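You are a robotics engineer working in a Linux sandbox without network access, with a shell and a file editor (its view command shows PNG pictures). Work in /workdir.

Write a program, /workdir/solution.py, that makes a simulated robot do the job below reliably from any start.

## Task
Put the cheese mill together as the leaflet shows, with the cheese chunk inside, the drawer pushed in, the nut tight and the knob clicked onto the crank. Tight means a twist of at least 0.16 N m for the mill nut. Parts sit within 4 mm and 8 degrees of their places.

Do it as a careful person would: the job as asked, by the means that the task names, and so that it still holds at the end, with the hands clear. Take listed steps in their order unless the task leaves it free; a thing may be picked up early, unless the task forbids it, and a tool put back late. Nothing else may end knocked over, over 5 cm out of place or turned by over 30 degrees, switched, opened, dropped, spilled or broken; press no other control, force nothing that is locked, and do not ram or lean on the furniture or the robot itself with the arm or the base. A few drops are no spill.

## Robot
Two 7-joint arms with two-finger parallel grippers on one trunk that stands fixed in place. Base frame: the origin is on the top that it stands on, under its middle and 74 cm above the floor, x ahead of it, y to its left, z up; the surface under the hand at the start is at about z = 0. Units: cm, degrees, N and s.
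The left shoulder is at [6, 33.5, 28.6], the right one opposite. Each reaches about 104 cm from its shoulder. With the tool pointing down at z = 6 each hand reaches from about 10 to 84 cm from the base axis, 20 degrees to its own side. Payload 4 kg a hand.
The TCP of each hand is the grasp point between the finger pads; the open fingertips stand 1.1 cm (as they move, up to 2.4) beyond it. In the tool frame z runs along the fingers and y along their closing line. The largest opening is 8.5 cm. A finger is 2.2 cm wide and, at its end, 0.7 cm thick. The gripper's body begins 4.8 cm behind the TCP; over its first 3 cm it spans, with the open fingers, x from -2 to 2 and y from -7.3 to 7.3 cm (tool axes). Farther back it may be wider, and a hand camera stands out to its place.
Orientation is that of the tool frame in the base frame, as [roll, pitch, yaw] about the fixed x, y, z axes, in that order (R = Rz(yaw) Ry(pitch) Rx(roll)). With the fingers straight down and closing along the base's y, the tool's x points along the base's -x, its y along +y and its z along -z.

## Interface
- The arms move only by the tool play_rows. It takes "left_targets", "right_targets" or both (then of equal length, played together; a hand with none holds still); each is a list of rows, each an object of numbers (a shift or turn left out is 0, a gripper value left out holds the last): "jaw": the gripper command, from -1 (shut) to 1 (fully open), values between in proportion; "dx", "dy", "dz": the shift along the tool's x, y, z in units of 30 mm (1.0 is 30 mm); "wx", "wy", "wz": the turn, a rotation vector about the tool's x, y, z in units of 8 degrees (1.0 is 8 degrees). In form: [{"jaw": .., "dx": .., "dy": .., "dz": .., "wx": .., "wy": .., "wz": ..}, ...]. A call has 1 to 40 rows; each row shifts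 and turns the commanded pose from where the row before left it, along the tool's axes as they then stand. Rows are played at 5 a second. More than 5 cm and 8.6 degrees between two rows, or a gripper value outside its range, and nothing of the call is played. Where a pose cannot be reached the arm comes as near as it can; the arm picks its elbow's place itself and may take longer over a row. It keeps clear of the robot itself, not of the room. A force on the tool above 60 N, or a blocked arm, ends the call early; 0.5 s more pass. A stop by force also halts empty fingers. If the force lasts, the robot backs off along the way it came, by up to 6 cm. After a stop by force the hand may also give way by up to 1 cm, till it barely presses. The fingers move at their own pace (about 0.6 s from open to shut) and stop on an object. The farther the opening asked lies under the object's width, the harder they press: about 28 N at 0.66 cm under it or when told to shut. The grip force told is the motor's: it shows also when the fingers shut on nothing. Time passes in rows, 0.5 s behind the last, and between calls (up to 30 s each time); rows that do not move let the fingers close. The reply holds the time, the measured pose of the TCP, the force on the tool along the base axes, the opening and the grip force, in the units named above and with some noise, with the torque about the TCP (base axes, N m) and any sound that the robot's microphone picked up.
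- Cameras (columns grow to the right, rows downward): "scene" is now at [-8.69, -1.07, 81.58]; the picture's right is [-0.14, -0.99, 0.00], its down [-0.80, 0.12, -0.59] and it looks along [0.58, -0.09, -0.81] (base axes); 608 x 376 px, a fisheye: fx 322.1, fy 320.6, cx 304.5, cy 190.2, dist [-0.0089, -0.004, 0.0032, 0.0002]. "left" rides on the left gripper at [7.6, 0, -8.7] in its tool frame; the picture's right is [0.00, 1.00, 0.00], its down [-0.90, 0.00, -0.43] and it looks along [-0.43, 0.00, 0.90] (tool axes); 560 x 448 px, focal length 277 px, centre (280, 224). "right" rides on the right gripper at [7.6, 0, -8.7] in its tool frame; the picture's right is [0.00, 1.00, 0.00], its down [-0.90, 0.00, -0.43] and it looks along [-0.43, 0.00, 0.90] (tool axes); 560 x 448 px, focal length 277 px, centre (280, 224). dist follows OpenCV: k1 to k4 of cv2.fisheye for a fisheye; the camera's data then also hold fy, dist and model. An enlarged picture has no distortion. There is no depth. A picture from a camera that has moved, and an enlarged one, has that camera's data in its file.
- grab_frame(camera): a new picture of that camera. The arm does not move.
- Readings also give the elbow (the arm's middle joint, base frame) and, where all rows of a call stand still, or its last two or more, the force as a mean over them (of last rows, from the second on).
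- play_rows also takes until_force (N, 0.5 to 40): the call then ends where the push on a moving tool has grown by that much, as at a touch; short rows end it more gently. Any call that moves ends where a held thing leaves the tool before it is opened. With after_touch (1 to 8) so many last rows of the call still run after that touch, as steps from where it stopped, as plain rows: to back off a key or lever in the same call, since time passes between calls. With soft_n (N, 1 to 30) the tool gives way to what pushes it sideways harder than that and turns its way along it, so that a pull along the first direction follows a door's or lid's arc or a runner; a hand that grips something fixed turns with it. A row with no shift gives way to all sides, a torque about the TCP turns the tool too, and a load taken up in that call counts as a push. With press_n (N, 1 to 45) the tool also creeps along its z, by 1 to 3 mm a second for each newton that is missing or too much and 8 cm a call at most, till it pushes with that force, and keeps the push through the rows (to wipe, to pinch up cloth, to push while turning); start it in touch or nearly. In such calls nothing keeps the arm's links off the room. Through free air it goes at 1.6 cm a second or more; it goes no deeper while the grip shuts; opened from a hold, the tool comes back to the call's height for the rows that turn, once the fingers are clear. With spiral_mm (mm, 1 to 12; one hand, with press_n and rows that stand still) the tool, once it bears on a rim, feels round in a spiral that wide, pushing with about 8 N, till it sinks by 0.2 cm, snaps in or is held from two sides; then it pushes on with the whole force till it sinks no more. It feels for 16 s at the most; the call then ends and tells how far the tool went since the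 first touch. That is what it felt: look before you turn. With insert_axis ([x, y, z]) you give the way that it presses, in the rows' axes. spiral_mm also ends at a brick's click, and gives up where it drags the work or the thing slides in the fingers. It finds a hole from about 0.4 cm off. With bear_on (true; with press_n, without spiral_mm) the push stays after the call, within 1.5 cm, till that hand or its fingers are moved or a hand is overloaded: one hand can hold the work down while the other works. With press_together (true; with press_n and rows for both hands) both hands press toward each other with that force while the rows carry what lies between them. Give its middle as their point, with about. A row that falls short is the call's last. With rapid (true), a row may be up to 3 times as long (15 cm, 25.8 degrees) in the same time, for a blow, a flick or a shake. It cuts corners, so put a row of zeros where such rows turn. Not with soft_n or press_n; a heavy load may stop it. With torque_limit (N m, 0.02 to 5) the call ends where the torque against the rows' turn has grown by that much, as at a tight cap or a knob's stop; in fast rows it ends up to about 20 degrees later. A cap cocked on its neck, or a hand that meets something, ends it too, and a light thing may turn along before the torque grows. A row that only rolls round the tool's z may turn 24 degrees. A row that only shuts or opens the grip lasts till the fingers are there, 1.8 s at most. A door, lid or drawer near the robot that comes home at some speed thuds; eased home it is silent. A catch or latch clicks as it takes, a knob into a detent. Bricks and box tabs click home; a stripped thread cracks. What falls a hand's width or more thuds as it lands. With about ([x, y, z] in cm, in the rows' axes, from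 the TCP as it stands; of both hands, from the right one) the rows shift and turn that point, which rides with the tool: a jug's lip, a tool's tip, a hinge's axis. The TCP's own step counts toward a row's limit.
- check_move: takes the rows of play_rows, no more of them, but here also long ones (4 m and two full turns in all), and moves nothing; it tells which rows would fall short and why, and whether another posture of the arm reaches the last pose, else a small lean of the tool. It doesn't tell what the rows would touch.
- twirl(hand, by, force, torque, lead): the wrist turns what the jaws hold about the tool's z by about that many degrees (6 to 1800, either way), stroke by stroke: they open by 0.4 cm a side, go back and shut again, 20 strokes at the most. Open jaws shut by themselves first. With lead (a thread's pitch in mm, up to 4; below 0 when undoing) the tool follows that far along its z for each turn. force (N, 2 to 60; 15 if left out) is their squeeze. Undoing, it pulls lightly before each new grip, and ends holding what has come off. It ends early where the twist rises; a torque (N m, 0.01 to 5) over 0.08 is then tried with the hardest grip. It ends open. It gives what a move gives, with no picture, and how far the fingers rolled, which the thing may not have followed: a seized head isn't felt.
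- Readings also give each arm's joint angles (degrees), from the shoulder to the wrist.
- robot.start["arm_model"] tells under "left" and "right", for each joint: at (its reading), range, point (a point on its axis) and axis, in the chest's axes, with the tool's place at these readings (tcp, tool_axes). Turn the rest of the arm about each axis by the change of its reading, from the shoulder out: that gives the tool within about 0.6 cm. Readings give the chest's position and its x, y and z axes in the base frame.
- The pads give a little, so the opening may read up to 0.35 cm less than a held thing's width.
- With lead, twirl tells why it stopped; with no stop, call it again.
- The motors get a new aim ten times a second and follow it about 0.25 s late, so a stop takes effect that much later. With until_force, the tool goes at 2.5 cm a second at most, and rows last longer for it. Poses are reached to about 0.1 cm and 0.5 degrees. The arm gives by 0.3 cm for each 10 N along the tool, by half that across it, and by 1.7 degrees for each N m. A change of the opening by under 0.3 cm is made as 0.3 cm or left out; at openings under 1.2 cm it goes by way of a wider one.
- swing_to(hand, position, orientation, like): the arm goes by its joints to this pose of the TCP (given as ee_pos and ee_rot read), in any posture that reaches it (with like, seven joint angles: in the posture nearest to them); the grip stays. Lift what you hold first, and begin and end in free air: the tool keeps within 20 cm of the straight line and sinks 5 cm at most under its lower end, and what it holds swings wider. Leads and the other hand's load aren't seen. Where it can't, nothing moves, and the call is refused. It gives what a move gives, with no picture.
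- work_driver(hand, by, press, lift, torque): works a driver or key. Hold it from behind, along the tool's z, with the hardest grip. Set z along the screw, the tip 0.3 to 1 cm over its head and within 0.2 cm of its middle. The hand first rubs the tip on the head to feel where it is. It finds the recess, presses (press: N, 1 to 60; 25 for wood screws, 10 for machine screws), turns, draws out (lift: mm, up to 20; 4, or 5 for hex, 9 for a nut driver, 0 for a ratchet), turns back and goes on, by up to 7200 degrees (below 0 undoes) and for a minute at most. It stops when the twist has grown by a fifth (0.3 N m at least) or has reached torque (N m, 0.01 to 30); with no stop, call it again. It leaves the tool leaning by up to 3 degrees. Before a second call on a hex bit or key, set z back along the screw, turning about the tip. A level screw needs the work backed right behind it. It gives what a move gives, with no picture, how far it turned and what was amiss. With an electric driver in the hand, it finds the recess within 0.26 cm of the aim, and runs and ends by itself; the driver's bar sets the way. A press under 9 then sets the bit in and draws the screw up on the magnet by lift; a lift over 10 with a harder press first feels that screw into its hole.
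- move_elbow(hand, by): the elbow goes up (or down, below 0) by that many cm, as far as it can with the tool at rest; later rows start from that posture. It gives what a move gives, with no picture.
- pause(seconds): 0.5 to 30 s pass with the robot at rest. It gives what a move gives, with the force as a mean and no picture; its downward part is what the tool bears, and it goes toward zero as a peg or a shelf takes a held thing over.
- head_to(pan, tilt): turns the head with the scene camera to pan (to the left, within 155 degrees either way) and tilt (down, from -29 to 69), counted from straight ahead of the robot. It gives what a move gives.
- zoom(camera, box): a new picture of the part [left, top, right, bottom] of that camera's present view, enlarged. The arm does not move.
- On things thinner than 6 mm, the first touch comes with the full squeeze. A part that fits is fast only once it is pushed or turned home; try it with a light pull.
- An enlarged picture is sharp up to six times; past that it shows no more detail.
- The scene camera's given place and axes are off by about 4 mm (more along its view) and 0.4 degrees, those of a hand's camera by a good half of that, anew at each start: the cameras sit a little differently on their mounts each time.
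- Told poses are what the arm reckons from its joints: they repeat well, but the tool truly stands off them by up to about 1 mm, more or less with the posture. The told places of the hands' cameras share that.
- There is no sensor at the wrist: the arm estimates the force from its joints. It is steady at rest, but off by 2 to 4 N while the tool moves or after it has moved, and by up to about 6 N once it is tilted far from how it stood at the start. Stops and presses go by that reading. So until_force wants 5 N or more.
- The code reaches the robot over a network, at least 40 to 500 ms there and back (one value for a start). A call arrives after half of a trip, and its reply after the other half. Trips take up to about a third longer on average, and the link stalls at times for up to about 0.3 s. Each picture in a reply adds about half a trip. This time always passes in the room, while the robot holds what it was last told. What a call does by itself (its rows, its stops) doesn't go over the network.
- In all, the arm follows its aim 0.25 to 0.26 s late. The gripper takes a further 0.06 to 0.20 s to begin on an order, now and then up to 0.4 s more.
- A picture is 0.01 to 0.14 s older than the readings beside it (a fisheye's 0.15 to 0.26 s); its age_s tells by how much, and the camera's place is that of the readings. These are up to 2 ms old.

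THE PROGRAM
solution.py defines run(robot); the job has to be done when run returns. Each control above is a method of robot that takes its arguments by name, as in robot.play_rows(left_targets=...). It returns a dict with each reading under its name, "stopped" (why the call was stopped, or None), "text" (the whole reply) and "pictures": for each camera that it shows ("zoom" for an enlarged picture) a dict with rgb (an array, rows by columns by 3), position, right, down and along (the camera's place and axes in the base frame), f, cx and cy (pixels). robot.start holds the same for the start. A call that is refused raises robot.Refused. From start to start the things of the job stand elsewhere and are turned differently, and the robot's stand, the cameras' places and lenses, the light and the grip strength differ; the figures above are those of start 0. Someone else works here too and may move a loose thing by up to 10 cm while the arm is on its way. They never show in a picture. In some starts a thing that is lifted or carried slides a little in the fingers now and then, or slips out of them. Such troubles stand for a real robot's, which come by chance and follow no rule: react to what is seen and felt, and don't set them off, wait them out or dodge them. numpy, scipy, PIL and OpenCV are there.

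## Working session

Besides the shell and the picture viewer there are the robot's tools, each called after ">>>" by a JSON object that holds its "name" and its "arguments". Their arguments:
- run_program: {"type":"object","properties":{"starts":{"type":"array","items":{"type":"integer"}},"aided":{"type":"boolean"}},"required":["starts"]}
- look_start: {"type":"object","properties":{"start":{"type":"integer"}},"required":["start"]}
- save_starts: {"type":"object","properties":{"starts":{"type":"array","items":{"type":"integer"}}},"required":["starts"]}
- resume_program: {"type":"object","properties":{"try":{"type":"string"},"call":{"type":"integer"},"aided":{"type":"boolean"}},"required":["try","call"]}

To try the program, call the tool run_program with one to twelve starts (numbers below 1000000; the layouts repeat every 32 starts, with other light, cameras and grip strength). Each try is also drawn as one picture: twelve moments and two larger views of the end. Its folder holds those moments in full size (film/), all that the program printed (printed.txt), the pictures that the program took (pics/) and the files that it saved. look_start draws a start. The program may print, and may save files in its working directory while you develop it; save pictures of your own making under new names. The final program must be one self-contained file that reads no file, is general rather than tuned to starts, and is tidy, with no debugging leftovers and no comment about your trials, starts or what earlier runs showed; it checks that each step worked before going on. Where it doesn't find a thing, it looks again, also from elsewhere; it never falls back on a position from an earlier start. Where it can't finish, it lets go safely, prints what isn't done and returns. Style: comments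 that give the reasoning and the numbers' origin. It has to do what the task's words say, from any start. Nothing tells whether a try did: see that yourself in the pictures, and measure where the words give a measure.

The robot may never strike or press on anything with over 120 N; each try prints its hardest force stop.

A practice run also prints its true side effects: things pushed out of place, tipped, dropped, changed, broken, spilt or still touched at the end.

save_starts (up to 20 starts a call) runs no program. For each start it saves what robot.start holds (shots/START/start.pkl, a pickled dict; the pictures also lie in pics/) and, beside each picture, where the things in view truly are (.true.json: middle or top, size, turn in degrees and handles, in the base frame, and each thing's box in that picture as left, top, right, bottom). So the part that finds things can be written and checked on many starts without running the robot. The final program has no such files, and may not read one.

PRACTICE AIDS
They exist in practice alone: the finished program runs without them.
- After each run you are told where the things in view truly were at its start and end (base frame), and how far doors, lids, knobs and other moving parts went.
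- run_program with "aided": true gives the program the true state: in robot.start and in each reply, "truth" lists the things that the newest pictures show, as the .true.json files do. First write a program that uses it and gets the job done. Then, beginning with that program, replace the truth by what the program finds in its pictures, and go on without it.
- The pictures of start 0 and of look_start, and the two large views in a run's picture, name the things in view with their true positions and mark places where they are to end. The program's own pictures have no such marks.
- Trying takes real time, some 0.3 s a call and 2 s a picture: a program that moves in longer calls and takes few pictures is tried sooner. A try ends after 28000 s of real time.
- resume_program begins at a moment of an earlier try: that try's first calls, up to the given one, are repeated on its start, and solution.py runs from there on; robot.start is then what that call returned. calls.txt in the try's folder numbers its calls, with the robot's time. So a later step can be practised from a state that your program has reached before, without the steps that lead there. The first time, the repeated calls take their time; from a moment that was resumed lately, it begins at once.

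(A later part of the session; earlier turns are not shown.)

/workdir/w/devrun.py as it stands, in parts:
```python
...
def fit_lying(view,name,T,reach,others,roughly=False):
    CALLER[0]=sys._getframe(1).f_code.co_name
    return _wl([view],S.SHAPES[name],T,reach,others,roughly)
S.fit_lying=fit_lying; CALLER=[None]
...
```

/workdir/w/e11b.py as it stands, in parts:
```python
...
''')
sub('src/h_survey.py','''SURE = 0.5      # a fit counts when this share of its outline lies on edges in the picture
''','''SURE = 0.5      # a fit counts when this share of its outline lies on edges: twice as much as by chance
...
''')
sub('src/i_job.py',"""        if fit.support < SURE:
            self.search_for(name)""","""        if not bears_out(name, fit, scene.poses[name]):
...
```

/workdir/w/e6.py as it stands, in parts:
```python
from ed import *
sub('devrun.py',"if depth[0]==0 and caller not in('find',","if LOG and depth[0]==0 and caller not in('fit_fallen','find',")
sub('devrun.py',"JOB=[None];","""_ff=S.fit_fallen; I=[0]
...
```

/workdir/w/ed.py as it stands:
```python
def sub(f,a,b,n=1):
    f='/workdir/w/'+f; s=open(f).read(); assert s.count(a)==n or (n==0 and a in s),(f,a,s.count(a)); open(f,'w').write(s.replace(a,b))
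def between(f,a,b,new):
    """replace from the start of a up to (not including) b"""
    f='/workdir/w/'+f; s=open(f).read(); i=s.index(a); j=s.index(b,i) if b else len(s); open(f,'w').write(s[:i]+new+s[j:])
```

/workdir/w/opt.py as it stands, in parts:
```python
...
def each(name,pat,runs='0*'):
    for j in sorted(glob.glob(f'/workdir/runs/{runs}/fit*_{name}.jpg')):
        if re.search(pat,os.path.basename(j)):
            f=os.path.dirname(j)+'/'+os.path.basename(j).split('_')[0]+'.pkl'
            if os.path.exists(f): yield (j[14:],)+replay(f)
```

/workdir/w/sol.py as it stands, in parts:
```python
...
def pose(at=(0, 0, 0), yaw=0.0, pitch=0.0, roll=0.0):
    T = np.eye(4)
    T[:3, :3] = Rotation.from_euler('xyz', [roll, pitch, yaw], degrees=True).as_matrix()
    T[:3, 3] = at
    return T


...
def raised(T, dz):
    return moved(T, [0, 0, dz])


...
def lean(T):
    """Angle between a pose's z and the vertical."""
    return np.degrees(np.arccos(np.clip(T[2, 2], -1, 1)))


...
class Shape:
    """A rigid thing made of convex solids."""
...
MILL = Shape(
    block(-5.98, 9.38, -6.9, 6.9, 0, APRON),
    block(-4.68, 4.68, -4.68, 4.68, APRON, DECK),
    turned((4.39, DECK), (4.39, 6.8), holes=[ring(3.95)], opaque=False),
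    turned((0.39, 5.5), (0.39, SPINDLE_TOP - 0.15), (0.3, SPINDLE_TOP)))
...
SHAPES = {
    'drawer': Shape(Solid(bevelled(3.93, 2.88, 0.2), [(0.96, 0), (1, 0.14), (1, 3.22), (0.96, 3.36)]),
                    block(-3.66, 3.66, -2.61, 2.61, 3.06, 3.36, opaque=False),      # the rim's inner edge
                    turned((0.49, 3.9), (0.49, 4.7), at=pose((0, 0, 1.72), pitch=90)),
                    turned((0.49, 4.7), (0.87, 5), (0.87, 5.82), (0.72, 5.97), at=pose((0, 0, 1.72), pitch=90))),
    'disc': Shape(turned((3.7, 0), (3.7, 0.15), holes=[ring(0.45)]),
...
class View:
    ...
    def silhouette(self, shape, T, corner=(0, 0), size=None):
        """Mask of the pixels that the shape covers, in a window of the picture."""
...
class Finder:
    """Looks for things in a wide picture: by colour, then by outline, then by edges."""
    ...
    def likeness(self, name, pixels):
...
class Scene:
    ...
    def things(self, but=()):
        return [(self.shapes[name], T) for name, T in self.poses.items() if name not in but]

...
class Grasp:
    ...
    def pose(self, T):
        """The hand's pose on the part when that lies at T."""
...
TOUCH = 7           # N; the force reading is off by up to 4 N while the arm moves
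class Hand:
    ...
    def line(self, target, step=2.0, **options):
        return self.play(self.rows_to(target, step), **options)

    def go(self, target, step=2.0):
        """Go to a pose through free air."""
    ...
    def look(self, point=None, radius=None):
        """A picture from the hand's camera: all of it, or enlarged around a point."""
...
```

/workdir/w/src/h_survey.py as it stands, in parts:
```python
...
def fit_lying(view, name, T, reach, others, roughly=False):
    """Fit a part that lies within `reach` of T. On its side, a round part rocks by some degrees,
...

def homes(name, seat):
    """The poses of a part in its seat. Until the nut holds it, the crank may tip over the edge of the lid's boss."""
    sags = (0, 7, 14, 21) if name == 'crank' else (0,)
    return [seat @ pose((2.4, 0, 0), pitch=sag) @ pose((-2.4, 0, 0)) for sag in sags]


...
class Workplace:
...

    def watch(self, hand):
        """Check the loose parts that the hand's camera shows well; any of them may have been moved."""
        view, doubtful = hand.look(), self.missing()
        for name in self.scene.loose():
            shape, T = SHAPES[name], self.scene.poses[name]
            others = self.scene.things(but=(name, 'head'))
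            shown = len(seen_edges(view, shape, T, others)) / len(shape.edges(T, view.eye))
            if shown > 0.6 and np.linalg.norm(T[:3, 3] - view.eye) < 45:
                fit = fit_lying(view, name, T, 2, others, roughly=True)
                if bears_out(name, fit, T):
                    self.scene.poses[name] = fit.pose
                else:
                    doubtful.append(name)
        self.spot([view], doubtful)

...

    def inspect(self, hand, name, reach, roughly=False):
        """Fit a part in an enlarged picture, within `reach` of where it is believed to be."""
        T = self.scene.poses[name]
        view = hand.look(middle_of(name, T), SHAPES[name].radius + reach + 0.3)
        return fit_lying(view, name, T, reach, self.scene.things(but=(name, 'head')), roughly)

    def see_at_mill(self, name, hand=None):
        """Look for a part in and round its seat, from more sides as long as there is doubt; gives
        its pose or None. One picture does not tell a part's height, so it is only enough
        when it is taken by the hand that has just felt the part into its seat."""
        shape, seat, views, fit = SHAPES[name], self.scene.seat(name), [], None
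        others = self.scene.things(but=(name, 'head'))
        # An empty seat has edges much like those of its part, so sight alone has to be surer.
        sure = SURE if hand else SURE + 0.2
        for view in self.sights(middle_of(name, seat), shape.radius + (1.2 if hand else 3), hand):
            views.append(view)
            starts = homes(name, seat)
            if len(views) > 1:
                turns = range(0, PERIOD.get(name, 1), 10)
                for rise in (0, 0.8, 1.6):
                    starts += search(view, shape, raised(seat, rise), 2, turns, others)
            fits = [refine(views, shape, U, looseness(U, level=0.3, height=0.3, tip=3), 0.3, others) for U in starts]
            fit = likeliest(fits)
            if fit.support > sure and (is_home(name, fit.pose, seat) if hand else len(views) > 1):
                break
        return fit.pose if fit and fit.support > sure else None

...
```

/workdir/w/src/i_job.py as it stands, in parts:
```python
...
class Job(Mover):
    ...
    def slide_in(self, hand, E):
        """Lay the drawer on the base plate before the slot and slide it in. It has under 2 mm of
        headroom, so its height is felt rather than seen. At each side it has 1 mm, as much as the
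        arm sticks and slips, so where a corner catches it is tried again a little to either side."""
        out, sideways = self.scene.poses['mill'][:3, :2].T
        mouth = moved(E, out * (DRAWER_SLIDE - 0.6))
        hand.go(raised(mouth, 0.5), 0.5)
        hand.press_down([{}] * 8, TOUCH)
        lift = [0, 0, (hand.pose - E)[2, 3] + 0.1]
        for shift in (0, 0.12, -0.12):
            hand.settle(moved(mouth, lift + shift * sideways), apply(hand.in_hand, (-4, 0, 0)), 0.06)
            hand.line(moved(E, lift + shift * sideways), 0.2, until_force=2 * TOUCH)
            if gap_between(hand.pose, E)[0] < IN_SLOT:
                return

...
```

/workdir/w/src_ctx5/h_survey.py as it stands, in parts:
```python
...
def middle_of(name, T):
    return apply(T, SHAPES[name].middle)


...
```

```bash
cd /workdir/w; python3 - <<'E'
from ed import *
sub('src/h_survey.py','''def homes(name, seat):''','''def knob_end(finder, T, believed):
    """T or its reverse. The drawer's box is the same from both ends, and its knob is too little of
    the outline to tell them apart. The brass does; where none shows, the end stays as believed."""
    brass, knob = finder.likeness('nut', 0), Shape(SHAPES['drawer'].solids[-1])

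    def merit(U):
        mask = finder.view.silhouette(knob, U) > 0
        return brass[mask].sum() / max(mask.sum(), 1) + 0.05 * U[:3, 0] @ believed[:3, 0]

    return max(T, T @ pose(yaw=180), key=merit)


def homes(name, seat):''')
sub('src/h_survey.py','''    def watch(self, hand):
''','''    def refit(self, view, name, reach, roughly):
        """Fit a part in a new picture, within `reach` of where it is believed to be."""
        T, others = self.scene.poses[name], self.scene.things(but=(name, 'head'))
        fit = fit_lying(view, name, T, reach, others, roughly)
        if name == 'drawer' and roughly:
            U = knob_end(Finder(view, self.scene.table, others), fit.pose, T)
            fit = fit if U is fit.pose else fit_lying(view, name, U, 0.3, others)
        return fit

    def watch(self, hand):
''')
sub('src/h_survey.py','''                fit = fit_lying(view, name, T, 2, others, roughly=True)
''','''                fit = self.refit(view, name, 2, roughly=True)
''')
between('src/h_survey.py','''    def inspect(self, hand, name''','''    def see_at_mill''','''    def inspect(self, hand, name, reach, roughly=False):
        """Refit a part in an enlarged picture."""
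        view = hand.look(middle_of(name, self.scene.poses[name]), SHAPES[name].radius + reach + 0.3)
        return self.refit(view, name, reach, roughly)

''')
sub('src/i_job.py','''        hand.go(raised(mouth, 0.5), 0.5)
''','''        if hand.line(raised(mouth, 0.5), 0.4, until_force=2 * TOUCH)['stopped']:
            return
''')
sub('devrun.py','''    CALLER[0]=sys._getframe(1).f_code.co_name
''','''    CALLER[0]=sys._getframe(2).f_code.co_name
''')
E
sh build.sh; cat > t64.py <<'E'
from opt import *
rows=[]
for j,v,n,T,res,h,poses in each('drawer','inspect','0[23][0-9]*'):
    R=res
    others=[(SHAPES[k],U) for k,U in poses.items() if k in SHAPES and k!='drawer']+[(MILL,poses['mill'])]
    fd=Finder(v,None,others); brass=fd.likeness('nut',0); kn=Shape(SHAPES['drawer'].solids[-1])
    m=[]
    for U in (R,R@pose(yaw=180)):
        mask=v.silhouette(kn,U)>0; m.append(round(float(brass[mask].sum()/max(mask.sum(),1)),2))
    rows.append((m[0]-m[1],j,m,round(lean(R))))
rows.sort()
for r in rows[:40]: print(round(r[0],2),*r[1:])
print(np.percentile([r[0] for r in rows],[25,50,75]))
E
python3 t64.py 2>&1 | tail -45
```

```text
-0.83 033_start41/fit021_inspect_drawer.jpg [0.0, 0.83] 0
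-0.79 022_start1/fit081_inspect_drawer.jpg [0.01, 0.8] 0
-0.79 039_start73/fit021_inspect_drawer.jpg [0.0, 0.79] 0
-0.78 022_start1/fit037_inspect_drawer.jpg [0.01, 0.79] 0
-0.78 029_start13/fit023_inspect_drawer.jpg [0.03, 0.81] 0
-0.77 039_start73/fit026_inspect_drawer.jpg [0.0, 0.77] 0
-0.76 037_start40/fit060_inspect_drawer.jpg [0.0, 0.76] 2
-0.75 032_start16/fit021_inspect_drawer.jpg [0.1, 0.85] 0
-0.73 024_start13/fit027_inspect_drawer.jpg [0.09, 0.82] 0
-0.7 029_start9/fit040_inspect_drawer.jpg [0.16, 0.86] 1
-0.48 039_start73/fit027_inspect_drawer.jpg [0.0, 0.48] 0
-0.43 031_start12/fit015_inspect_drawer.jpg [0.0, 0.43] 0
-0.31 029_start13/fit017_inspect_drawer.jpg [0.0, 0.31] 0
-0.13 032_start43/fit029_inspect_drawer.jpg [0.0, 0.13] 0
-0.11 039_start75/fit028_inspect_drawer.jpg [0.0, 0.11] 0
-0.05 022_start1/fit020_inspect_drawer.jpg [0.55, 0.6] 0
0.0 032_start43/fit028_inspect_drawer.jpg [0.0, 0.0] 0
0.0 037_start39/fit016_inspect_drawer.jpg [0.0, 0.0] 0
0.0 039_start75/fit027_inspect_drawer.jpg [0.0, 0.0] 0
0.02 029_start1/fit032_inspect_drawer.jpg [0.02, 0.0] 10
0.03 031_start12/fit022_inspect_drawer.jpg [0.03, 0.0] 1
0.07 031_start12/fit026_inspect_drawer.jpg [0.07, 0.0] 1
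0.08 029_start1/fit031_inspect_drawer.jpg [0.08, 0.0] 10
0.09 038_start44/fit016_inspect_drawer.jpg [0.09, 0.0] 0
0.12 029_start9/fit051_inspect_drawer.jpg [0.18, 0.06] 0
0.15 022_start1/fit052_inspect_drawer.jpg [0.15, 0.0] 0
0.15 022_start1/fit064_inspect_drawer.jpg [0.15, 0.0] 0
0.16 029_start13/fit067_inspect_drawer.jpg [0.16, 0.0] 0
0.25 027_start18/fit182_inspect_drawer.jpg [0.25, 0.0] 0
0.28 029_start16/fit032_inspect_drawer.jpg [0.28, 0.0] 1
0.33 022_start1/fit076_inspect_drawer.jpg [0.39, 0.06] 0
0.35 022_start1/fit032_inspect_drawer.jpg [0.4, 0.05] 0
0.37 027_start18/fit181_inspect_drawer.jpg [0.37, 0.0] 0
0.37 031_start12/fit025_inspect_drawer.jpg [0.37, 0.0] 1
0.38 024_start13/fit036_inspect_drawer.jpg [0.87, 0.49] 0
0.4 029_start16/fit029_inspect_drawer.jpg [0.4, 0.0] 2
0.41 031_start13/fit017_inspect_drawer.jpg [0.41, 0.0] 0
0.43 037_start40/fit092_inspect_drawer.jpg [0.5, 0.07] 90
0.45 029_start1/fit026_inspect_drawer.jpg [0.45, 0.0] 2
0.48 029_start13/fit056_inspect_drawer.jpg [0.5, 0.02] 90
[0.69 0.77 0.81]
```

```bash
cd /workdir/w; python3 - <<'E'
from ed import *
sub('src/h_survey.py','''+ 0.05 * U[:3, 0] @ believed[:3, 0]''','''+ 0.1 * U[:3, 0] @ believed[:3, 0]''')
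E
sh build.sh; cat ../solution.py; sed -n 150,260p devrun.py; cat sm.sh
```

```text
import sys
sys.path.insert(0,'/workdir/w')
import devrun
def run(robot):
    devrun.main(robot)
                if hand or (resume and name not in job.scene.poses):
                    if hand: job.back_off(hand)
                    job.search_for(name,job.last)
                    if name in job.scene.poses: T=job.scene.poses[name]; log(f'@@ lies lean {S.lean(T):.0f} at {f2(S.middle_of(name,T),1)}'+(f' err {np.linalg.norm(S.middle_of(name,T)-S.middle_of(name,TRUTH[name])):.1f}' if name in TRUTH else ''))
                job.move(name)
            except Done as d: hand=d.args[0]; log('@@ ok')
            except Exception as e:
                log(traceback.format_exc()); log('@@ FAILED',repr(e)[:100]); job.withdraw(); hand=None; break
        if hand:
            try: job.back_off(hand); job.back_off(hand)
            except S.Trouble as e: log('@@ end trouble',e)
    job.withdraw()
def begin(robot):
    global LOG
    LOG=open('log.txt','w'); return Proxy(robot)
def main(robot,upto=None,resume=None,drops=()):
    robot=begin(robot)
    if drops: force_drops(drops,int(abs(robot.start["left_ee_pos"][0])*100))
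    try:
        if resume:
            job=restore(robot,resume); first=S.ORDER.index(resume.split('state_')[1][:-4])
        else:
            job=S.Job(robot); job.survey(); first=0
        for name in S.ORDER[first:S.ORDER.index(upto)+1 if upto else None]: job.fit(name)
        save(job,'end')
        if not upto: job.withdraw()
    except Exception as e:
        log(traceback.format_exc()); print('EXC',repr(e)[:200]); job.withdraw()
def dragtest(robot,names):
    robot=begin(robot); job=S.Job(robot); job.survey(); JOB[0]=job
    for n in names:
        try:
            job.search_for(n); a=S.middle_of(n,job.scene.poses[n]); w=job.plan_drag(n)
            if not w: log('@@ no drag',n); continue
            job.drag(n,*w); job.search_for(n)
            log('@@ drag',n,'tilt',round(180-S.lean(w[1][0])),'asked',f2((w[1][-1]-w[1][5])[:3,3],1),'went',f2(S.middle_of(n,job.scene.poses[n])-a,1),'lean',round(S.lean(job.scene.poses[n])))
        except Exception as e: log(traceback.format_exc()); log('@@ FAILED',repr(e)[:100])
    job.withdraw()
def redo(names):
    """dev only: pretend once that these parts are not home, to try taking them out of the mill again"""
    pending=list(names); confirm=S.Job.confirm
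    def g(self,hand,name):
        r=confirm(self,hand,name)
        if r and name in pending:
            pending.remove(name); self.scene.seated.discard(name); log('@@ redo',name); return False
        return r
    S.Job.confirm=g
def aimtest(robot,resume,offs):
    """dev only: turn the crank away from its place, then let the program turn it back"""
    robot=begin(robot); job=restore(robot,resume); JOB[0]=job; seat=S.SEATS['crank']
    def tr(): log('@@ truth',{n:(f2(S.middle_of(n,TRUTH[n])),round(S.bearing(TRUTH[n][:,0]))) for n in('cheese','crank','nut','plate','disc','lid') if n in TRUTH})
    sc=S.Workplace.see_crank
    def g(self):
        r=sc(self); log('@@ off',r); tr(); return r
    S.Job.see_crank=g
    try:
        for o in offs:
            S.SEATS['crank']=seat@S.pose(yaw=o); job.aim_crank(); S.SEATS['crank']=seat; job.aim_crank()
        job.fit('knob')
    except Exception as e: log(traceback.format_exc()); print('EXC',repr(e)[:200])
    job.withdraw()
# summary of runs: sm.sh 024
for d in /workdir/runs/$1_start*; do echo "== $(basename $d) $(grep -E '^==' $d/log.txt | tail -1)"; grep -E '^(!!|< False|== |> search_for|> make_room|> back_off|pressed [34]|sol\.|[A-Za-z]*Error)|REFUSED|heard: (thud|crack|pop)|stopped: (a|the arm|force|blocked)' $d/log.txt | sed -E 's/^== ([a-z]+) .*/[\1]/; s/^#([0-9]+) .*(heard: [a-z]+|REFUSED|stopped: .{20}).*/#\1 \2/; s/Trouble in //' | cut -c1-90 | uniq | tr '\n' ';' | sed 's/\];/]/g'; echo; done
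```

>>> {"name": "run_program", "arguments": {"starts": [73,67,69,70,71,72], "aided": true}}

```text
start 73: the program ran to its end; ended at 868 s after 376 calls; force stops 0; side effects: none; picture: runs/040_start73/film.png
truly, at the start (base frame, cm): mill drawer middle [49.0, 16.2, 1.7], turned 90.0 degrees; grating disc middle [64.5, 16.8, 0.8], turned -27.0 degrees; cheese chunk middle [81.6, 2.1, 1.7], turned 116.0 degrees; mill barrel middle [90.8, 0.5, 3.5], turned 103.0 degrees; press plate middle [42.9, -15.6, 3.3], turned -11.0 degrees; mill lid middle [68.3, -13.9, 1.3], turned -13.0 degrees; mill crank middle [28.1, 11.5, 0.9], turned -3.0 degrees; crank knob middle [41.6, 24.9, 1.3], turned -2.0 degrees; mill nut middle [38.2, 2.0, 0.7], turned -41.0 degrees; leaflet middle [60.0, -30.9, 13.3], turned 180.0 degrees
truly, at the end (base frame, cm): mill drawer middle [60.0, -1.4, 2.7], turned -180.0 degrees; grating disc middle [60.0, -2.9, 6.6], turned -59.0 degrees; mill barrel middle [60.0, -3.0, 9.5], turned 134.0 degrees; press plate middle [60.0, -3.0, 12.7], turned 0.0 degrees; mill lid middle [60.1, -3.0, 13.7], turned 2.0 degrees; mill crank middle [56.7, -2.9, 15.9], turned 178.0 degrees; crank knob middle [52.7, -2.8, 17.0], turned 119.0 degrees; mill nut middle [60.0, -3.0, 16.8], turned -54.0 degrees

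start 67: the program ran to its end; ended at 951 s after 453 calls; force stops 0; side effects: none; picture: runs/040_start67/film.png
truly, at the start (base frame, cm): mill drawer middle [28.7, 7.3, 1.7], turned 32.0 degrees; grating disc middle [10.7, 14.7, 0.8], turned 32.0 degrees; cheese chunk middle [24.8, 31.0, 1.7], turned 33.0 degrees; mill barrel middle [50.2, 20.8, 3.5], turned -73.0 degrees; press plate middle [34.4, -23.3, 3.3], turned 113.0 degrees; mill lid middle [31.4, -34.9, 1.3], turned 34.0 degrees; mill crank middle [15.5, -6.0, 0.9], turned 128.0 degrees; crank knob middle [18.0, -27.9, 1.3], turned 170.0 degrees; mill nut middle [21.7, -34.6, 0.7], turned 134.0 degrees; leaflet middle [52.1, -10.2, 13.3], turned -86.0 degrees
truly, at the end (base frame, cm): mill drawer middle [31.5, -10.0, 2.7], turned -90.0 degrees; grating disc middle [33.0, -10.0, 6.6], turned -20.0 degrees; cheese chunk middle [33.1, -12.0, 7.7], turned -89.0 degrees; mill barrel middle [33.1, -10.0, 9.5], turned -103.0 degrees; press plate middle [33.0, -10.0, 12.7], turned 148.0 degrees; mill lid middle [33.0, -9.9, 13.7], turned 49.0 degrees; mill crank middle [33.0, -13.4, 15.9], turned -90.0 degrees; crank knob middle [33.0, -17.3, 17.0], turned -9.0 degrees; mill nut middle [33.0, -10.0, 16.8], turned 139.0 degrees
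Trying again: the drawer slipped out of the fingers.

start 69: the program ran to its end; ended at 1098 s after 504 calls; force stops 0; side effects: none; picture: runs/040_start69/film.png
truly, at the start (base frame, cm): mill drawer middle [19.9, 2.4, 1.7], turned -36.0 degrees; grating disc middle [24.9, 22.3, 0.8], turned 119.0 degrees; cheese chunk middle [38.3, -12.4, 1.7], turned -159.0 degrees; mill barrel middle [31.9, -0.1, 3.5], turned -128.0 degrees; press plate middle [38.6, -37.8, 3.3], turned -93.0 degrees; mill lid middle [29.4, -50.8, 1.3], turned -34.0 degrees; mill crank middle [1.2, -15.2, 0.9], turned 97.0 degrees; crank knob middle [12.0, -20.3, 1.3], turned 155.0 degrees; mill nut middle [28.5, -28.6, 0.7], turned 106.0 degrees; leaflet middle [55.2, -11.4, 13.3], turned -90.0 degrees
truly, at the end (base frame, cm): mill drawer middle [26.5, -15.0, 2.7], turned -90.0 degrees; grating disc middle [28.0, -15.1, 6.6], turned 114.0 degrees; cheese chunk middle [28.1, -17.1, 7.7], turned -90.0 degrees; mill barrel middle [28.0, -15.0, 9.5], turned 171.0 degrees; press plate middle [28.0, -15.0, 12.7], turned -90.0 degrees; mill lid middle [28.0, -14.9, 13.7], turned -75.0 degrees; mill crank middle [27.9, -18.3, 15.9], turned -90.0 degrees; crank knob middle [27.9, -22.2, 17.0], turned -147.0 degrees; mill nut middle [28.0, -15.0, 16.8], turned 115.0 degrees
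Trying again: the drawer slipped out of the fingers.
Trying again: the knob slipped out of the fingers.
Trying again: the knob slipped out of the fingers.

start 70: the program ran to its end; ended at 855 s after 424 calls; force stops 0; side effects: none; picture: runs/040_start70/film.png
truly, at the start (base frame, cm): mill drawer middle [25.9, 17.8, 1.7], turned 24.0 degrees; grating disc middle [28.1, 36.2, 0.8], turned 3.0 degrees; cheese chunk middle [46.8, 2.6, 1.7], turned -88.0 degrees; mill barrel middle [42.1, 19.7, 3.5], turned -30.0 degrees; press plate middle [34.9, -17.0, 3.3], turned 45.0 degrees; mill lid middle [13.9, -8.5, 1.3], turned -135.0 degrees; mill crank middle [17.9, -27.8, 0.9], turned 130.0 degrees; crank knob middle [27.6, -37.3, 1.3], turned -71.0 degrees; mill nut middle [16.2, 13.0, 0.7], turned 81.0 degrees; leaflet middle [60.7, -1.7, 13.3], turned -88.0 degrees
truly, at the end (base frame, cm): mill drawer middle [31.5, -0.1, 2.7], turned -90.0 degrees; grating disc middle [33.0, 0.0, 6.6], turned -12.0 degrees; cheese chunk middle [33.1, -2.0, 7.7], turned -90.0 degrees; mill barrel middle [33.0, 0.0, 9.5], turned -2.0 degrees; press plate middle [33.0, 0.0, 12.7], turned 31.0 degrees; mill lid middle [33.1, 0.1, 13.7], turned 150.0 degrees; mill crank middle [33.1, -3.4, 15.9], turned -89.0 degrees; crank knob middle [33.2, -7.3, 17.0], turned 32.0 degrees; mill nut middle [33.0, 0.0, 16.8], turned 54.0 degrees

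start 71: the program ran to its end; ended at 918 s after 388 calls; force stops 0; side effects: none; picture: runs/040_start71/film.png
truly, at the start (base frame, cm): mill drawer middle [14.1, 9.0, 1.7], turned 75.0 degrees; grating disc middle [38.0, 22.8, 0.8], turned 13.0 degrees; cheese chunk middle [12.7, 20.5, 1.7], turned -146.0 degrees; mill barrel middle [35.9, 33.4, 3.5], turned -164.0 degrees; press plate middle [28.1, -11.5, 3.3], turned -155.0 degrees; mill lid middle [37.0, -22.8, 1.3], turned 38.0 degrees; mill crank middle [37.1, 13.4, 0.9], turned 171.0 degrees; crank knob middle [4.1, -16.7, 1.3], turned -81.0 degrees; mill nut middle [25.0, -20.6, 0.7], turned 45.0 degrees; leaflet middle [60.8, 3.5, 13.3], turned -91.0 degrees
truly, at the end (base frame, cm): mill drawer middle [31.5, -0.1, 2.7], turned -90.0 degrees; grating disc middle [32.9, 0.0, 6.6], turned 35.0 degrees; cheese chunk middle [33.0, -2.0, 7.7], turned -90.0 degrees; mill barrel middle [33.0, -0.1, 9.5], turned -148.0 degrees; press plate middle [33.1, 0.0, 12.7], turned 150.0 degrees; mill lid middle [33.0, 0.0, 13.7], turned 53.0 degrees; mill crank middle [33.1, -3.4, 15.9], turned -90.0 degrees; crank knob middle [33.1, -7.3, 17.0], turned 1.0 degrees; mill nut middle [33.0, 0.0, 16.8], turned 62.0 degrees

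start 72: the program ran to its end; ended at 822 s after 389 calls; force stops 0; side effects: none; picture: runs/040_start72/film.png
truly, at the start (base frame, cm): mill drawer middle [54.7, 19.3, 1.7], turned -160.0 degrees; grating disc middle [64.7, 16.7, 0.8], turned 88.0 degrees; cheese chunk middle [65.0, -14.6, 1.7], turned 166.0 degrees; mill barrel middle [76.5, -7.9, 3.5], turned -11.0 degrees; press plate middle [26.0, -14.9, 3.3], turned -147.0 degrees; mill lid middle [38.3, 14.2, 1.3], turned -33.0 degrees; mill crank middle [44.0, -5.7, 0.9], turned -173.0 degrees; crank knob middle [36.1, -13.0, 1.3], turned 5.0 degrees; mill nut middle [46.3, -14.5, 0.7], turned 137.0 degrees; leaflet middle [60.7, -30.7, 13.3], turned 177.0 degrees
truly, at the end (base frame, cm): grating disc middle [60.0, -2.9, 6.6], turned 64.0 degrees; cheese chunk middle [58.0, -2.9, 7.7], turned -179.0 degrees; mill barrel middle [60.0, -3.0, 9.5], turned 30.0 degrees; press plate middle [60.0, -3.0, 12.7], turned -121.0 degrees; mill lid middle [60.0, -2.9, 13.7], turned -3.0 degrees; mill crank middle [56.6, -2.9, 15.9], turned 178.0 degrees; crank knob middle [52.7, -2.8, 17.0], turned -135.0 degrees; mill nut middle [60.0, -3.0, 16.8], turned 152.0 degrees
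```

```bash
cd /workdir; sh w/sm.sh 040; grep -hE 'fit[0-9]+ (inspect|watch) drawer' runs/040_*/log.txt | cut -c1-170 | awk '{print}' | head -40
```

```text
== 040_start67 == end at call 452 cpu 98 mem 289 194
[drawer]#64 heard: thud;!! insert : the drawer slipped out of the fingers;> back_off left;> search_for drawer ;[disc]< False;> back_off right;< False;> search_for disc;> back_off right;[cheese][barrel][plate][lid][crank][nut][knob]> search_for knob;> back_off left;#387 REFUSED;> back_off right;[end]> back_off left;> back_off right;
== 040_start69 == end at call 503 cpu 144 mem 282 196
[drawer]!! take : the drawer slipped out of the fingers;> back_off left;> search_for drawer ;> back_off right;[disc][cheese]< False;> back_off left;[barrel][plate][lid][crank][nut][knob]#365 heard: thud;!! take : the knob slipped out of the fingers;> back_off left;> search_for knob ;!! take : the knob slipped out of the fingers;> back_off right;> search_for knob ;> search_for knob;> back_off right;[end]> back_off left;> back_off right;
== 040_start70 == end at call 423 cpu 69 mem 271 194
[drawer][disc][cheese]> back_off right;< False;> back_off right;< False;> search_for cheese;> back_off right;[barrel][plate]< False;> back_off right;[lid][crank][nut][knob]> back_off right;[end]> back_off left;> back_off right;
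== 040_start71 == end at call 387 cpu 66 mem 272 198
[drawer][disc][cheese][barrel][plate][lid][crank][nut][knob]> search_for knob;> back_off left;[end]> back_off left;> back_off right;
== 040_start72 == end at call 388 cpu 63 mem 263 196
[drawer][disc][cheese]< False;> back_off right;[barrel]< False;> back_off right;< False;> search_for barrel;> back_off right;[plate][lid][crank][nut][knob]> back_off right;[end]> back_off left;> back_off right;
== 040_start73 == end at call 375 cpu 49 mem 255 195
[drawer][disc][cheese]< False;> back_off left;[barrel][plate][lid][crank][nut][knob]> back_off left;[end]> back_off left;> back_off right;
   fit13 watch drawer sup 0.84 seen 0.78 [28.10 8.06 0.00] [0.0 -0.0 -56.8] moved [-0.17 0.29 -0.00] 0.8deg err[-0.04 -0.09 -0.02]
   fit20 watch drawer sup 0.86 seen 1.00 [28.21 8.12 -0.00] [0.0 -0.0 -57.1] moved [0.10 0.06 -0.00] 0.3deg err[0.06 -0.04 -0.02]
   fit22 inspect drawer sup 0.74 seen 1.00 [28.26 8.14 -0.01] [0.0 -0.0 -57.5] moved [0.05 0.02 -0.01] 0.4deg err[0.10 -0.02 -0.03]
   fit23 inspect drawer sup 0.72 seen 1.00 [28.26 8.09 -0.12] [0.0 0.0 -57.6] moved [-0.00 -0.05 -0.11] 0.1deg err[0.10 -0.07 -0.14]
   fit24 watch drawer sup 0.84 seen 1.00 [28.45 5.51 -0.00] [-0.2 -0.2 -99.0] moved [-0.06 0.04 0.00] 0.4deg err[-0.00 0.00 -0.02]
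   fit26 inspect drawer sup 0.78 seen 1.00 [28.45 5.46 -0.05] [-0.2 -0.2 -99.1] moved [-0.00 -0.05 -0.05] 0.2deg err[-0.01 -0.05 -0.07]
   fit27 inspect drawer sup 0.67 seen 1.00 [28.45 5.52 -0.04] [-0.2 -0.2 -99.1] moved [0.00 0.07 0.01] 0.1deg err[-0.00 0.02 -0.06]
   fit13 watch drawer sup 0.81 seen 0.69 [20.39 2.99 -0.00] [0.0 0.0 -126.2] moved [-0.64 -0.08 -0.00] 0.6deg err[-0.11 -0.23 -0.02]
   fit20 watch drawer sup 0.81 seen 1.00 [20.45 3.20 0.00] [0.0 0.0 -125.9] moved [0.06 0.21 0.00] 0.4deg err[-0.04 -0.02 -0.02]
   fit24 inspect drawer sup 0.79 seen 1.00 [20.47 3.19 0.01] [0.0 -0.0 -125.9] moved [0.01 -0.02 0.01] 0.0deg err[-0.03 -0.04 -0.01]
   fit25 inspect drawer sup 0.76 seen 1.00 [20.48 3.27 0.07] [0.0 -0.0 -125.7] moved [0.02 0.09 0.06] 0.3deg err[-0.01 0.05 0.06]
   fit26 watch drawer sup 0.72 seen 1.00 [22.45 4.61 -0.14] [-1.2 -1.7 -101.0] moved [0.03 0.01 0.02] 0.3deg err[-0.00 -0.05 -0.13]
   fit29 inspect drawer sup 0.79 seen 1.00 [22.44 4.60 -0.12] [-1.2 -1.7 -101.1] moved [-0.01 -0.01 0.02] 0.1deg err[-0.01 -0.06 -0.11]
   fit30 inspect drawer sup 0.58 seen 1.00 [22.45 4.71 -0.11] [-1.2 -1.7 -100.8] moved [0.01 0.11 0.01] 0.2deg err[0.00 0.05 -0.10]
   fit33 watch drawer sup 0.83 seen 1.00 [19.69 11.76 0.01] [0.0 -0.0 -89.8] moved [0.04 0.08 0.01] 0.2deg err[-0.01 -0.06 -0.01]
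   fit35 inspect drawer sup 0.77 seen 1.00 [19.68 11.76 0.01] [0.0 -0.0 -89.7] moved [-0.01 -0.01 0.01] 0.1deg err[-0.02 -0.06 -0.01]
   fit36 inspect drawer sup 0.74 seen 1.00 [19.67 11.79 0.01] [0.0 -0.0 -89.7] moved [-0.01 0.03 0.00] 0.1deg err[-0.03 -0.03 -0.00]
   fit19 watch drawer sup 0.91 seen 1.00 [25.45 18.76 0.00] [0.0 -0.0 -66.2] moved [-0.81 -0.53 -0.00] 0.8deg err[-0.04 0.02 -0.02]
   fit22 inspect drawer sup 0.85 seen 1.00 [25.46 18.72 -0.04] [0.0 0.0 -66.2] moved [0.01 -0.03 -0.04] 0.1deg err[-0.03 -0.01 -0.06]
   fit23 inspect drawer sup 0.77 seen 1.00 [25.47 18.84 0.08] [-0.0 -0.0 -66.4] moved [0.01 0.11 0.12] 0.2deg err[-0.02 0.10 0.06]
   fit13 watch drawer sup 0.86 seen 1.00 [13.08 9.26 -0.00] [0.0 -0.0 -15.0] moved [-0.83 -0.66 -0.00] 0.7deg err[-0.03 -0.00 -0.02]
   fit15 inspect drawer sup 0.82 seen 1.00 [13.13 9.30 -0.02] [0.0 -0.0 -15.4] moved [0.05 0.04 -0.01] 0.5deg err[0.02 0.03 -0.04]
   fit16 inspect drawer sup 0.66 seen 1.00 [13.08 9.32 0.01] [0.0 -0.1 -15.2] moved [-0.05 0.02 0.03] 0.2deg err[-0.03 0.05 -0.01]
   fit13 watch drawer sup 0.76 seen 0.35 [55.15 18.36 -0.00] [-0.0 -0.0 -69.8] moved [0.44 0.57 -0.00] 179.4deg err[0.80 -1.90 -0.02]
   fit14 watch drawer sup 0.81 seen 0.49 [55.15 18.36 -0.01] [0.0 -0.0 110.6] moved [0.00 0.00 -0.01] 0.3deg err[0.09 0.02 -0.03]
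   fit21 watch drawer sup 0.72 seen 1.00 [55.02 18.32 0.00] [0.0 -0.0 -70.0] moved [-0.13 -0.04 0.01] 179.5deg err[0.67 -1.94 -0.02]
   fit22 watch drawer sup 0.81 seen 1.00 [55.03 18.33 0.02] [-0.0 -0.0 110.1] moved [0.01 0.01 0.02] 0.0deg err[-0.02 -0.01 -0.00]
   fit26 inspect drawer sup 0.81 seen 1.00 [55.02 18.37 0.00] [-0.0 -0.0 110.3] moved [-0.01 0.05 -0.01] 0.2deg err[-0.03 0.03 -0.02]
   fit27 inspect drawer sup 0.69 seen 1.00 [54.98 18.43 -0.06] [0.0 0.0 110.2] moved [-0.04 0.05 -0.06] 0.1deg err[-0.08 0.08 -0.08]
   fit18 watch drawer sup 0.81 seen 1.00 [47.88 16.20 0.00] [0.0 -0.0 0.4] moved [-0.48 0.62 0.00] 0.2deg err[-0.10 0.00 -0.02]
   fit21 inspect drawer sup 0.73 seen 1.00 [47.96 16.20 -0.04] [0.0 -0.0 0.3] moved [0.08 -0.00 -0.05] 0.1deg err[-0.02 -0.00 -0.06]
   fit22 inspect drawer sup 0.72 seen 1.00 [47.84 16.19 -0.05] [0.0 -0.0 0.2] moved [-0.12 -0.01 -0.01] 0.0deg err[-0.14 -0.01 -0.07]
```

View /workdir/runs/040_start73/film.png

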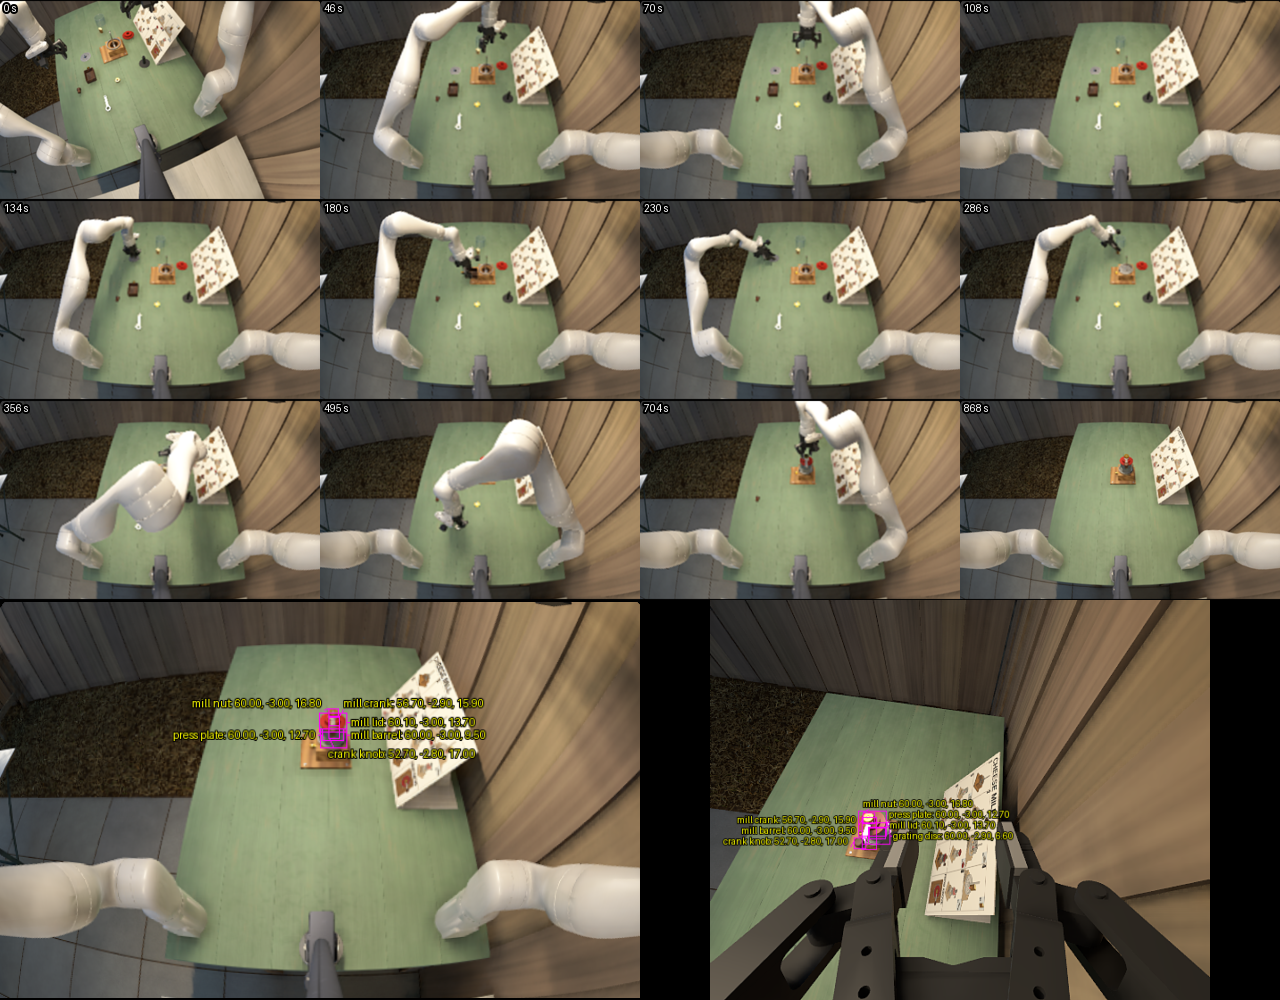

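```bash
cd /workdir; cat w/src/a_head.py w/src/e_arm.py
```

```text
"""Put the cheese mill together in the leaflet's order.

The head camera finds the parts, a planner chooses a hand and a grasp that keep the arm off
everything else, and the hand's camera measures the held part and its seat in the same view,
so that the camera's mounting error cancels. Every step is checked by touch and by sight.

Units: cm, degrees, N. A pose is a 4 x 4 matrix. Sizes were measured on enlarged pictures.
"""
import contextlib
import itertools
from dataclasses import dataclass

import cv2
import numpy as np
from scipy.optimize import least_squares
from scipy.spatial.distance import cdist
from scipy.spatial.transform import Rotation


class Trouble(Exception):
    """A step did not work; the text says what was seen or felt."""


class Lost(Trouble):
    """A part is no longer where the fingers had it."""


class Barred(Trouble):
    """The robot would not make a swing as asked."""


# ------------------------------------------------------------------------------------ poses

def pose(at=(0, 0, 0), yaw=0.0, pitch=0.0, roll=0.0):
    T = np.eye(4)
    T[:3, :3] = Rotation.from_euler('xyz', [roll, pitch, yaw], degrees=True).as_matrix()
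    T[:3, 3] = at
    return T


def tool(at, heading, tilt=0.0):
    """Hand pose with the camera's side toward `heading`. At tilt 0 the fingers point down;
    a tilt above 0 swings them toward the heading and brings the camera over them."""
    return pose(at, heading, -tilt, 180)


def inv(T):
    return np.linalg.inv(T)


def apply(T, points):
    return np.asarray(points, float) @ T[:3, :3].T + T[:3, 3]


def moved(T, shift):
    T = T.copy()
    T[:3, 3] += shift
    return T


def raised(T, dz):
    return moved(T, [0, 0, dz])


def twisted(T, twist):
    """T shifted and turned along its own axes (three shifts, then a rotation vector in rad)."""
    D = np.eye(4)
    D[:3, :3] = Rotation.from_rotvec(twist[3:]).as_matrix()
    D[:3, 3] = twist[:3]
    return T @ D


def twist_between(A, B):
    D = inv(A) @ B
    return np.r_[D[:3, 3], Rotation.from_matrix(D[:3, :3]).as_rotvec()]


def gap_between(A, B):
    """Distance and angle between two poses."""
    twist = twist_between(A, B)
    return np.linalg.norm(twist[:3]), np.degrees(np.linalg.norm(twist[3:]))


def bearing(vector):
    return np.degrees(np.arctan2(vector[1], vector[0]))


def lean(T):
    """Angle between a pose's z and the vertical."""
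    return np.degrees(np.arccos(np.clip(T[2, 2], -1, 1)))


def wrap(angle, period=360):
    return (angle + period / 2) % period - period / 2


def first(results):
    """The first result that is not None, worked out no further than that."""
    return next(filter(None, results), None)


def unit(v):
    return v / np.maximum(np.linalg.norm(v, axis=-1, keepdims=True), 1e-9)


def ring(radius, corners=48, start=0.0):
    a = np.radians(start + np.arange(corners) * 360 / corners)
    return radius * np.c_[np.cos(a), np.sin(a)]


# ---------------------------------------------------------------------- the arm's geometry

WIDEST = 8.5
# Folded up and back, an arm is above 65 cm, out of the head's view and of the other arm's way.
# Its elbow is turned a little inward, as a wall may stand right beside the shoulder.
PARKED = np.array([-4, -25, -11, 75, 0, 75, 0.0])


def tip_at(opening):
    """How far the fingertips stand beyond the TCP; they swing forward as they shut."""
    return np.interp(opening, [0, 1.6, 4.2, 7.4, WIDEST], [2.4, 2.35, 2.1, 1.4, 1.05])


def hand_balls(opening):
    """Balls (x, y, z, radius) in the tool frame that cover gripper, camera and wrist."""
    y, z = opening / 2, tip_at(opening)
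    pad = [(x, y + 0.4, z - 0.42, 0.42) for x in (-0.72, 0, 0.72)]
    pad += [(x, y + 0.7, z - back, 0.7) for x in (-0.45, 0.45) for back in (1.2, 2.2, 3.2)]
    links = [ball for x in (-1.1, 1.1) for ball in ((x, y + 0.9, z - 4.4, 0.9), (x, y / 2 + 1.1, z - 6.5, 1))]
    links += [(0, y + 2, z - 5, 1.5), (0, y / 2 + 3.6, z - 7.3, 1.5), (0, 5.5, -8, 1.7)]
    half = np.array(pad + links + [(0, 1.8, -6.9, 2), (0, 2.3, -9, 2.4), (5.2, 2.3, -15, 2.9)])
    body = [(0, 0, -6.7, 2), (0, 0, -11.5, 4.2), (0, 0, -15.5, 4.9), (0, 0, -20, 5.2), (0, 0, -25, 5.4),
            (0, 0, -31, 6.3)]
    fittings = [(7.8, 0, -9.9, 2.1), (5.2, 0, -11.3, 1.1), (-4.2, 0, -9.4, 2), (-4.2, 0, -11, 2)]
    return np.vstack([half, half * [1, -1, 1, 1], body, fittings])


def load_balls(name, in_hand):
    """Balls in the tool frame along the edges of a held part."""
    points = SHAPES[name].points
    points = apply(in_hand, points[::1 + len(points) // 50])
    return np.c_[points, np.full(len(points), 0.3)]


def placed(balls, poses):
    """The balls at each of an array of poses."""
    centres = balls[:, :3] @ np.swapaxes(poses[..., :3, :3], -1, -2) + poses[..., None, :3, 3]
    return np.concatenate([centres, np.broadcast_to(balls[:, 3:], centres[..., :1].shape)], -1)


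def finger_shape(opening):
    """What the gripper hides from its own camera, in the tool frame."""
    y, z = opening / 2, tip_at(opening)
    finger = [block(-1.18, 1.18, y - 0.08, y + 1.4, z - 3.8, z + 0.08), block(-2, 2, y, y + 3.2, -8, z - 3.6)]
    other = [block(*np.c_[s.low, s.high].ravel(), at=pose(yaw=180)) for s in finger]
    return Shape(*finger, *other, block(-1.9, 1.9, -5, 5, -9, -4.8))


def rod(a, b, radius):
    """A cylinder from a to b as a shape with its pose."""
    length, along = np.linalg.norm(b - a), unit(b - a)
    return (Shape(turned((radius, -0.7 * radius), (radius, length + 0.7 * radius))),
            pose(a, bearing(along), np.degrees(np.arccos(along[2]))))


class Arm:
    """Kinematics from the robot's own arm model, for many postures at once."""

    def __init__(self, model, chest):
        self.zero, self.range = np.array(model['at']), np.array(model['range'])
        self.points = apply(chest, model['point'])
        self.axes = unit(np.array(model['axis'])) @ chest[:3, :3].T
        self.skews = np.array([np.cross(np.eye(3), a) for a in self.axes])
        self.tool = np.eye(4)
        self.tool[:3] = np.c_[np.transpose(model['tool_axes']), model['tcp']]
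        self.tool = chest @ self.tool

    def forward(self, q):
        """Tool poses, and each joint's point and axis."""
        R, t = np.tile(np.eye(3), (len(q), 1, 1)), np.zeros((len(q), 3))
        points, axes = [], []
        for angle, point, axis, K in zip(np.radians(q - self.zero).T, self.points, self.axes, self.skews):
            points.append(R @ point + t)
            axes.append(R @ axis)
            angle = angle[:, None, None]
            R = R @ (np.eye(3) + np.sin(angle) * K + (1 - np.cos(angle)) * (K @ K))
            t = points[-1] - R @ point
        T = np.tile(np.eye(4), (len(q), 1, 1))
        T[:, :3, :3], T[:, :3, 3] = R, t
        return T @ self.tool, np.stack(points, 1), np.stack(axes, 1)

    def pose_at(self, q):
        return self.forward(q[None])[0][0]

    def approach(self, q, targets, rounds):
        """Least joint motion toward the targets, which is also how the robot follows rows.
        Gives the postures and their misses; a radian counts as 30 cm, the hand's length."""
        for _ in range(rounds):
            T, points, axes = self.forward(q)
            sine = np.cross(T[:, :3, :3], targets[:, :3, :3], axis=1).sum(2) / 2
            cosine = ((T[:, :3, :3] * targets[:, :3, :3]).sum((1, 2)) - 1) / 2
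            turn = unit(sine) * np.arctan2(np.linalg.norm(sine, axis=1), cosine)[:, None]
            miss = np.c_[targets[:, :3, 3] - T[:, :3, 3], 30 * turn][..., None]
            J = np.concatenate([np.cross(axes, T[:, None, :3, 3] - points), 30 * axes], 2)
            step = np.degrees(J @ np.linalg.solve(np.swapaxes(J, 1, 2) @ J + np.eye(6), miss))[..., 0]
            q = q + step * np.minimum(1, 35 / np.abs(step).max(1, keepdims=True).clip(1e-9))
        return q, np.linalg.norm(miss, axis=(1, 2))

    def postures(self, targets):
        """Postures that reach the targets, with several elbow swivels and both bends of the
        wrist. Gives each one's target number and joint angles."""
        out = targets[:, :3, 3] - 31 * targets[:, :3, 2] - self.points[1]
        near = np.flatnonzero(np.linalg.norm(out, axis=1) < 73)     # upper arm 42, forearm 31.5
        index, swivel = np.repeat(near, 5), np.tile([-70, -35, 0, 35, 70], len(near))
        q = np.tile([0, 30, 0, 85, 0, 60, 0.0], (len(index), 1))
        q[:, 0] = bearing(out[index].T) * self.axes[0, 2] + swivel / 2
        q[:, 2] = swivel
        q, _ = self.approach(q, targets[index], 16)
        index, q = np.tile(index, 2), np.vstack([q, q * [1, 1, 1, 1, 1, -1, 1] + [0, 0, 0, 0, 180, 0, 180]])
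        q, miss = self.approach(q, targets[index], 4)
        q = wrap(q)
        good = (miss < 0.1) & (self.slack(q).min(1) > 0) & (q[:, 1] > -60)
        return index[good], q[good]

    def slack(self, q):
        """Degrees left to each joint's nearer limit."""
        return np.minimum(q - self.range[:, 0], self.range[:, 1] - q)

    def strain(self, q):
        """A cost for postures near a limit, with a straight wrist or elbow (where rows turn the
        joints fast), or far swivelled."""
        tight = np.c_[self.slack(q) / 25, np.abs(q[:, 5]) / 25, q[:, 3] / 35]
        return ((1 - tight).clip(0) ** 2).sum(1) * 2 + np.abs(q[:, [2, 4, 6]]) @ [0.003, 0.003, 0.001]

    def spine(self, q):
        """Tool poses, and points along hand (4), forearm (5) and upper arm (6) from the TCP back."""
        T, points, _ = self.forward(q)
        ends = [T[:, :3, 3] - 4 * T[:, :3, 2], points[:, 5], points[:, 3], points[:, 1]]
        parts = [np.linspace(a, b, n, endpoint=False, axis=1) for a, b, n in zip(ends, ends[1:], (4, 5, 6))]
        return T, np.concatenate(parts, 1)

    def links(self, q):
        """The arm above its foot as shapes with poses."""
        T, points, _ = self.forward(q[None])
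        ends = [*points[0, [1, 3, 5]], T[0, :3, 3] - 4 * T[0, :3, 2]]
        return [rod(a, b, radius) for a, b, radius in zip(ends, ends[1:], (5.2, 5.2, 8))]
```

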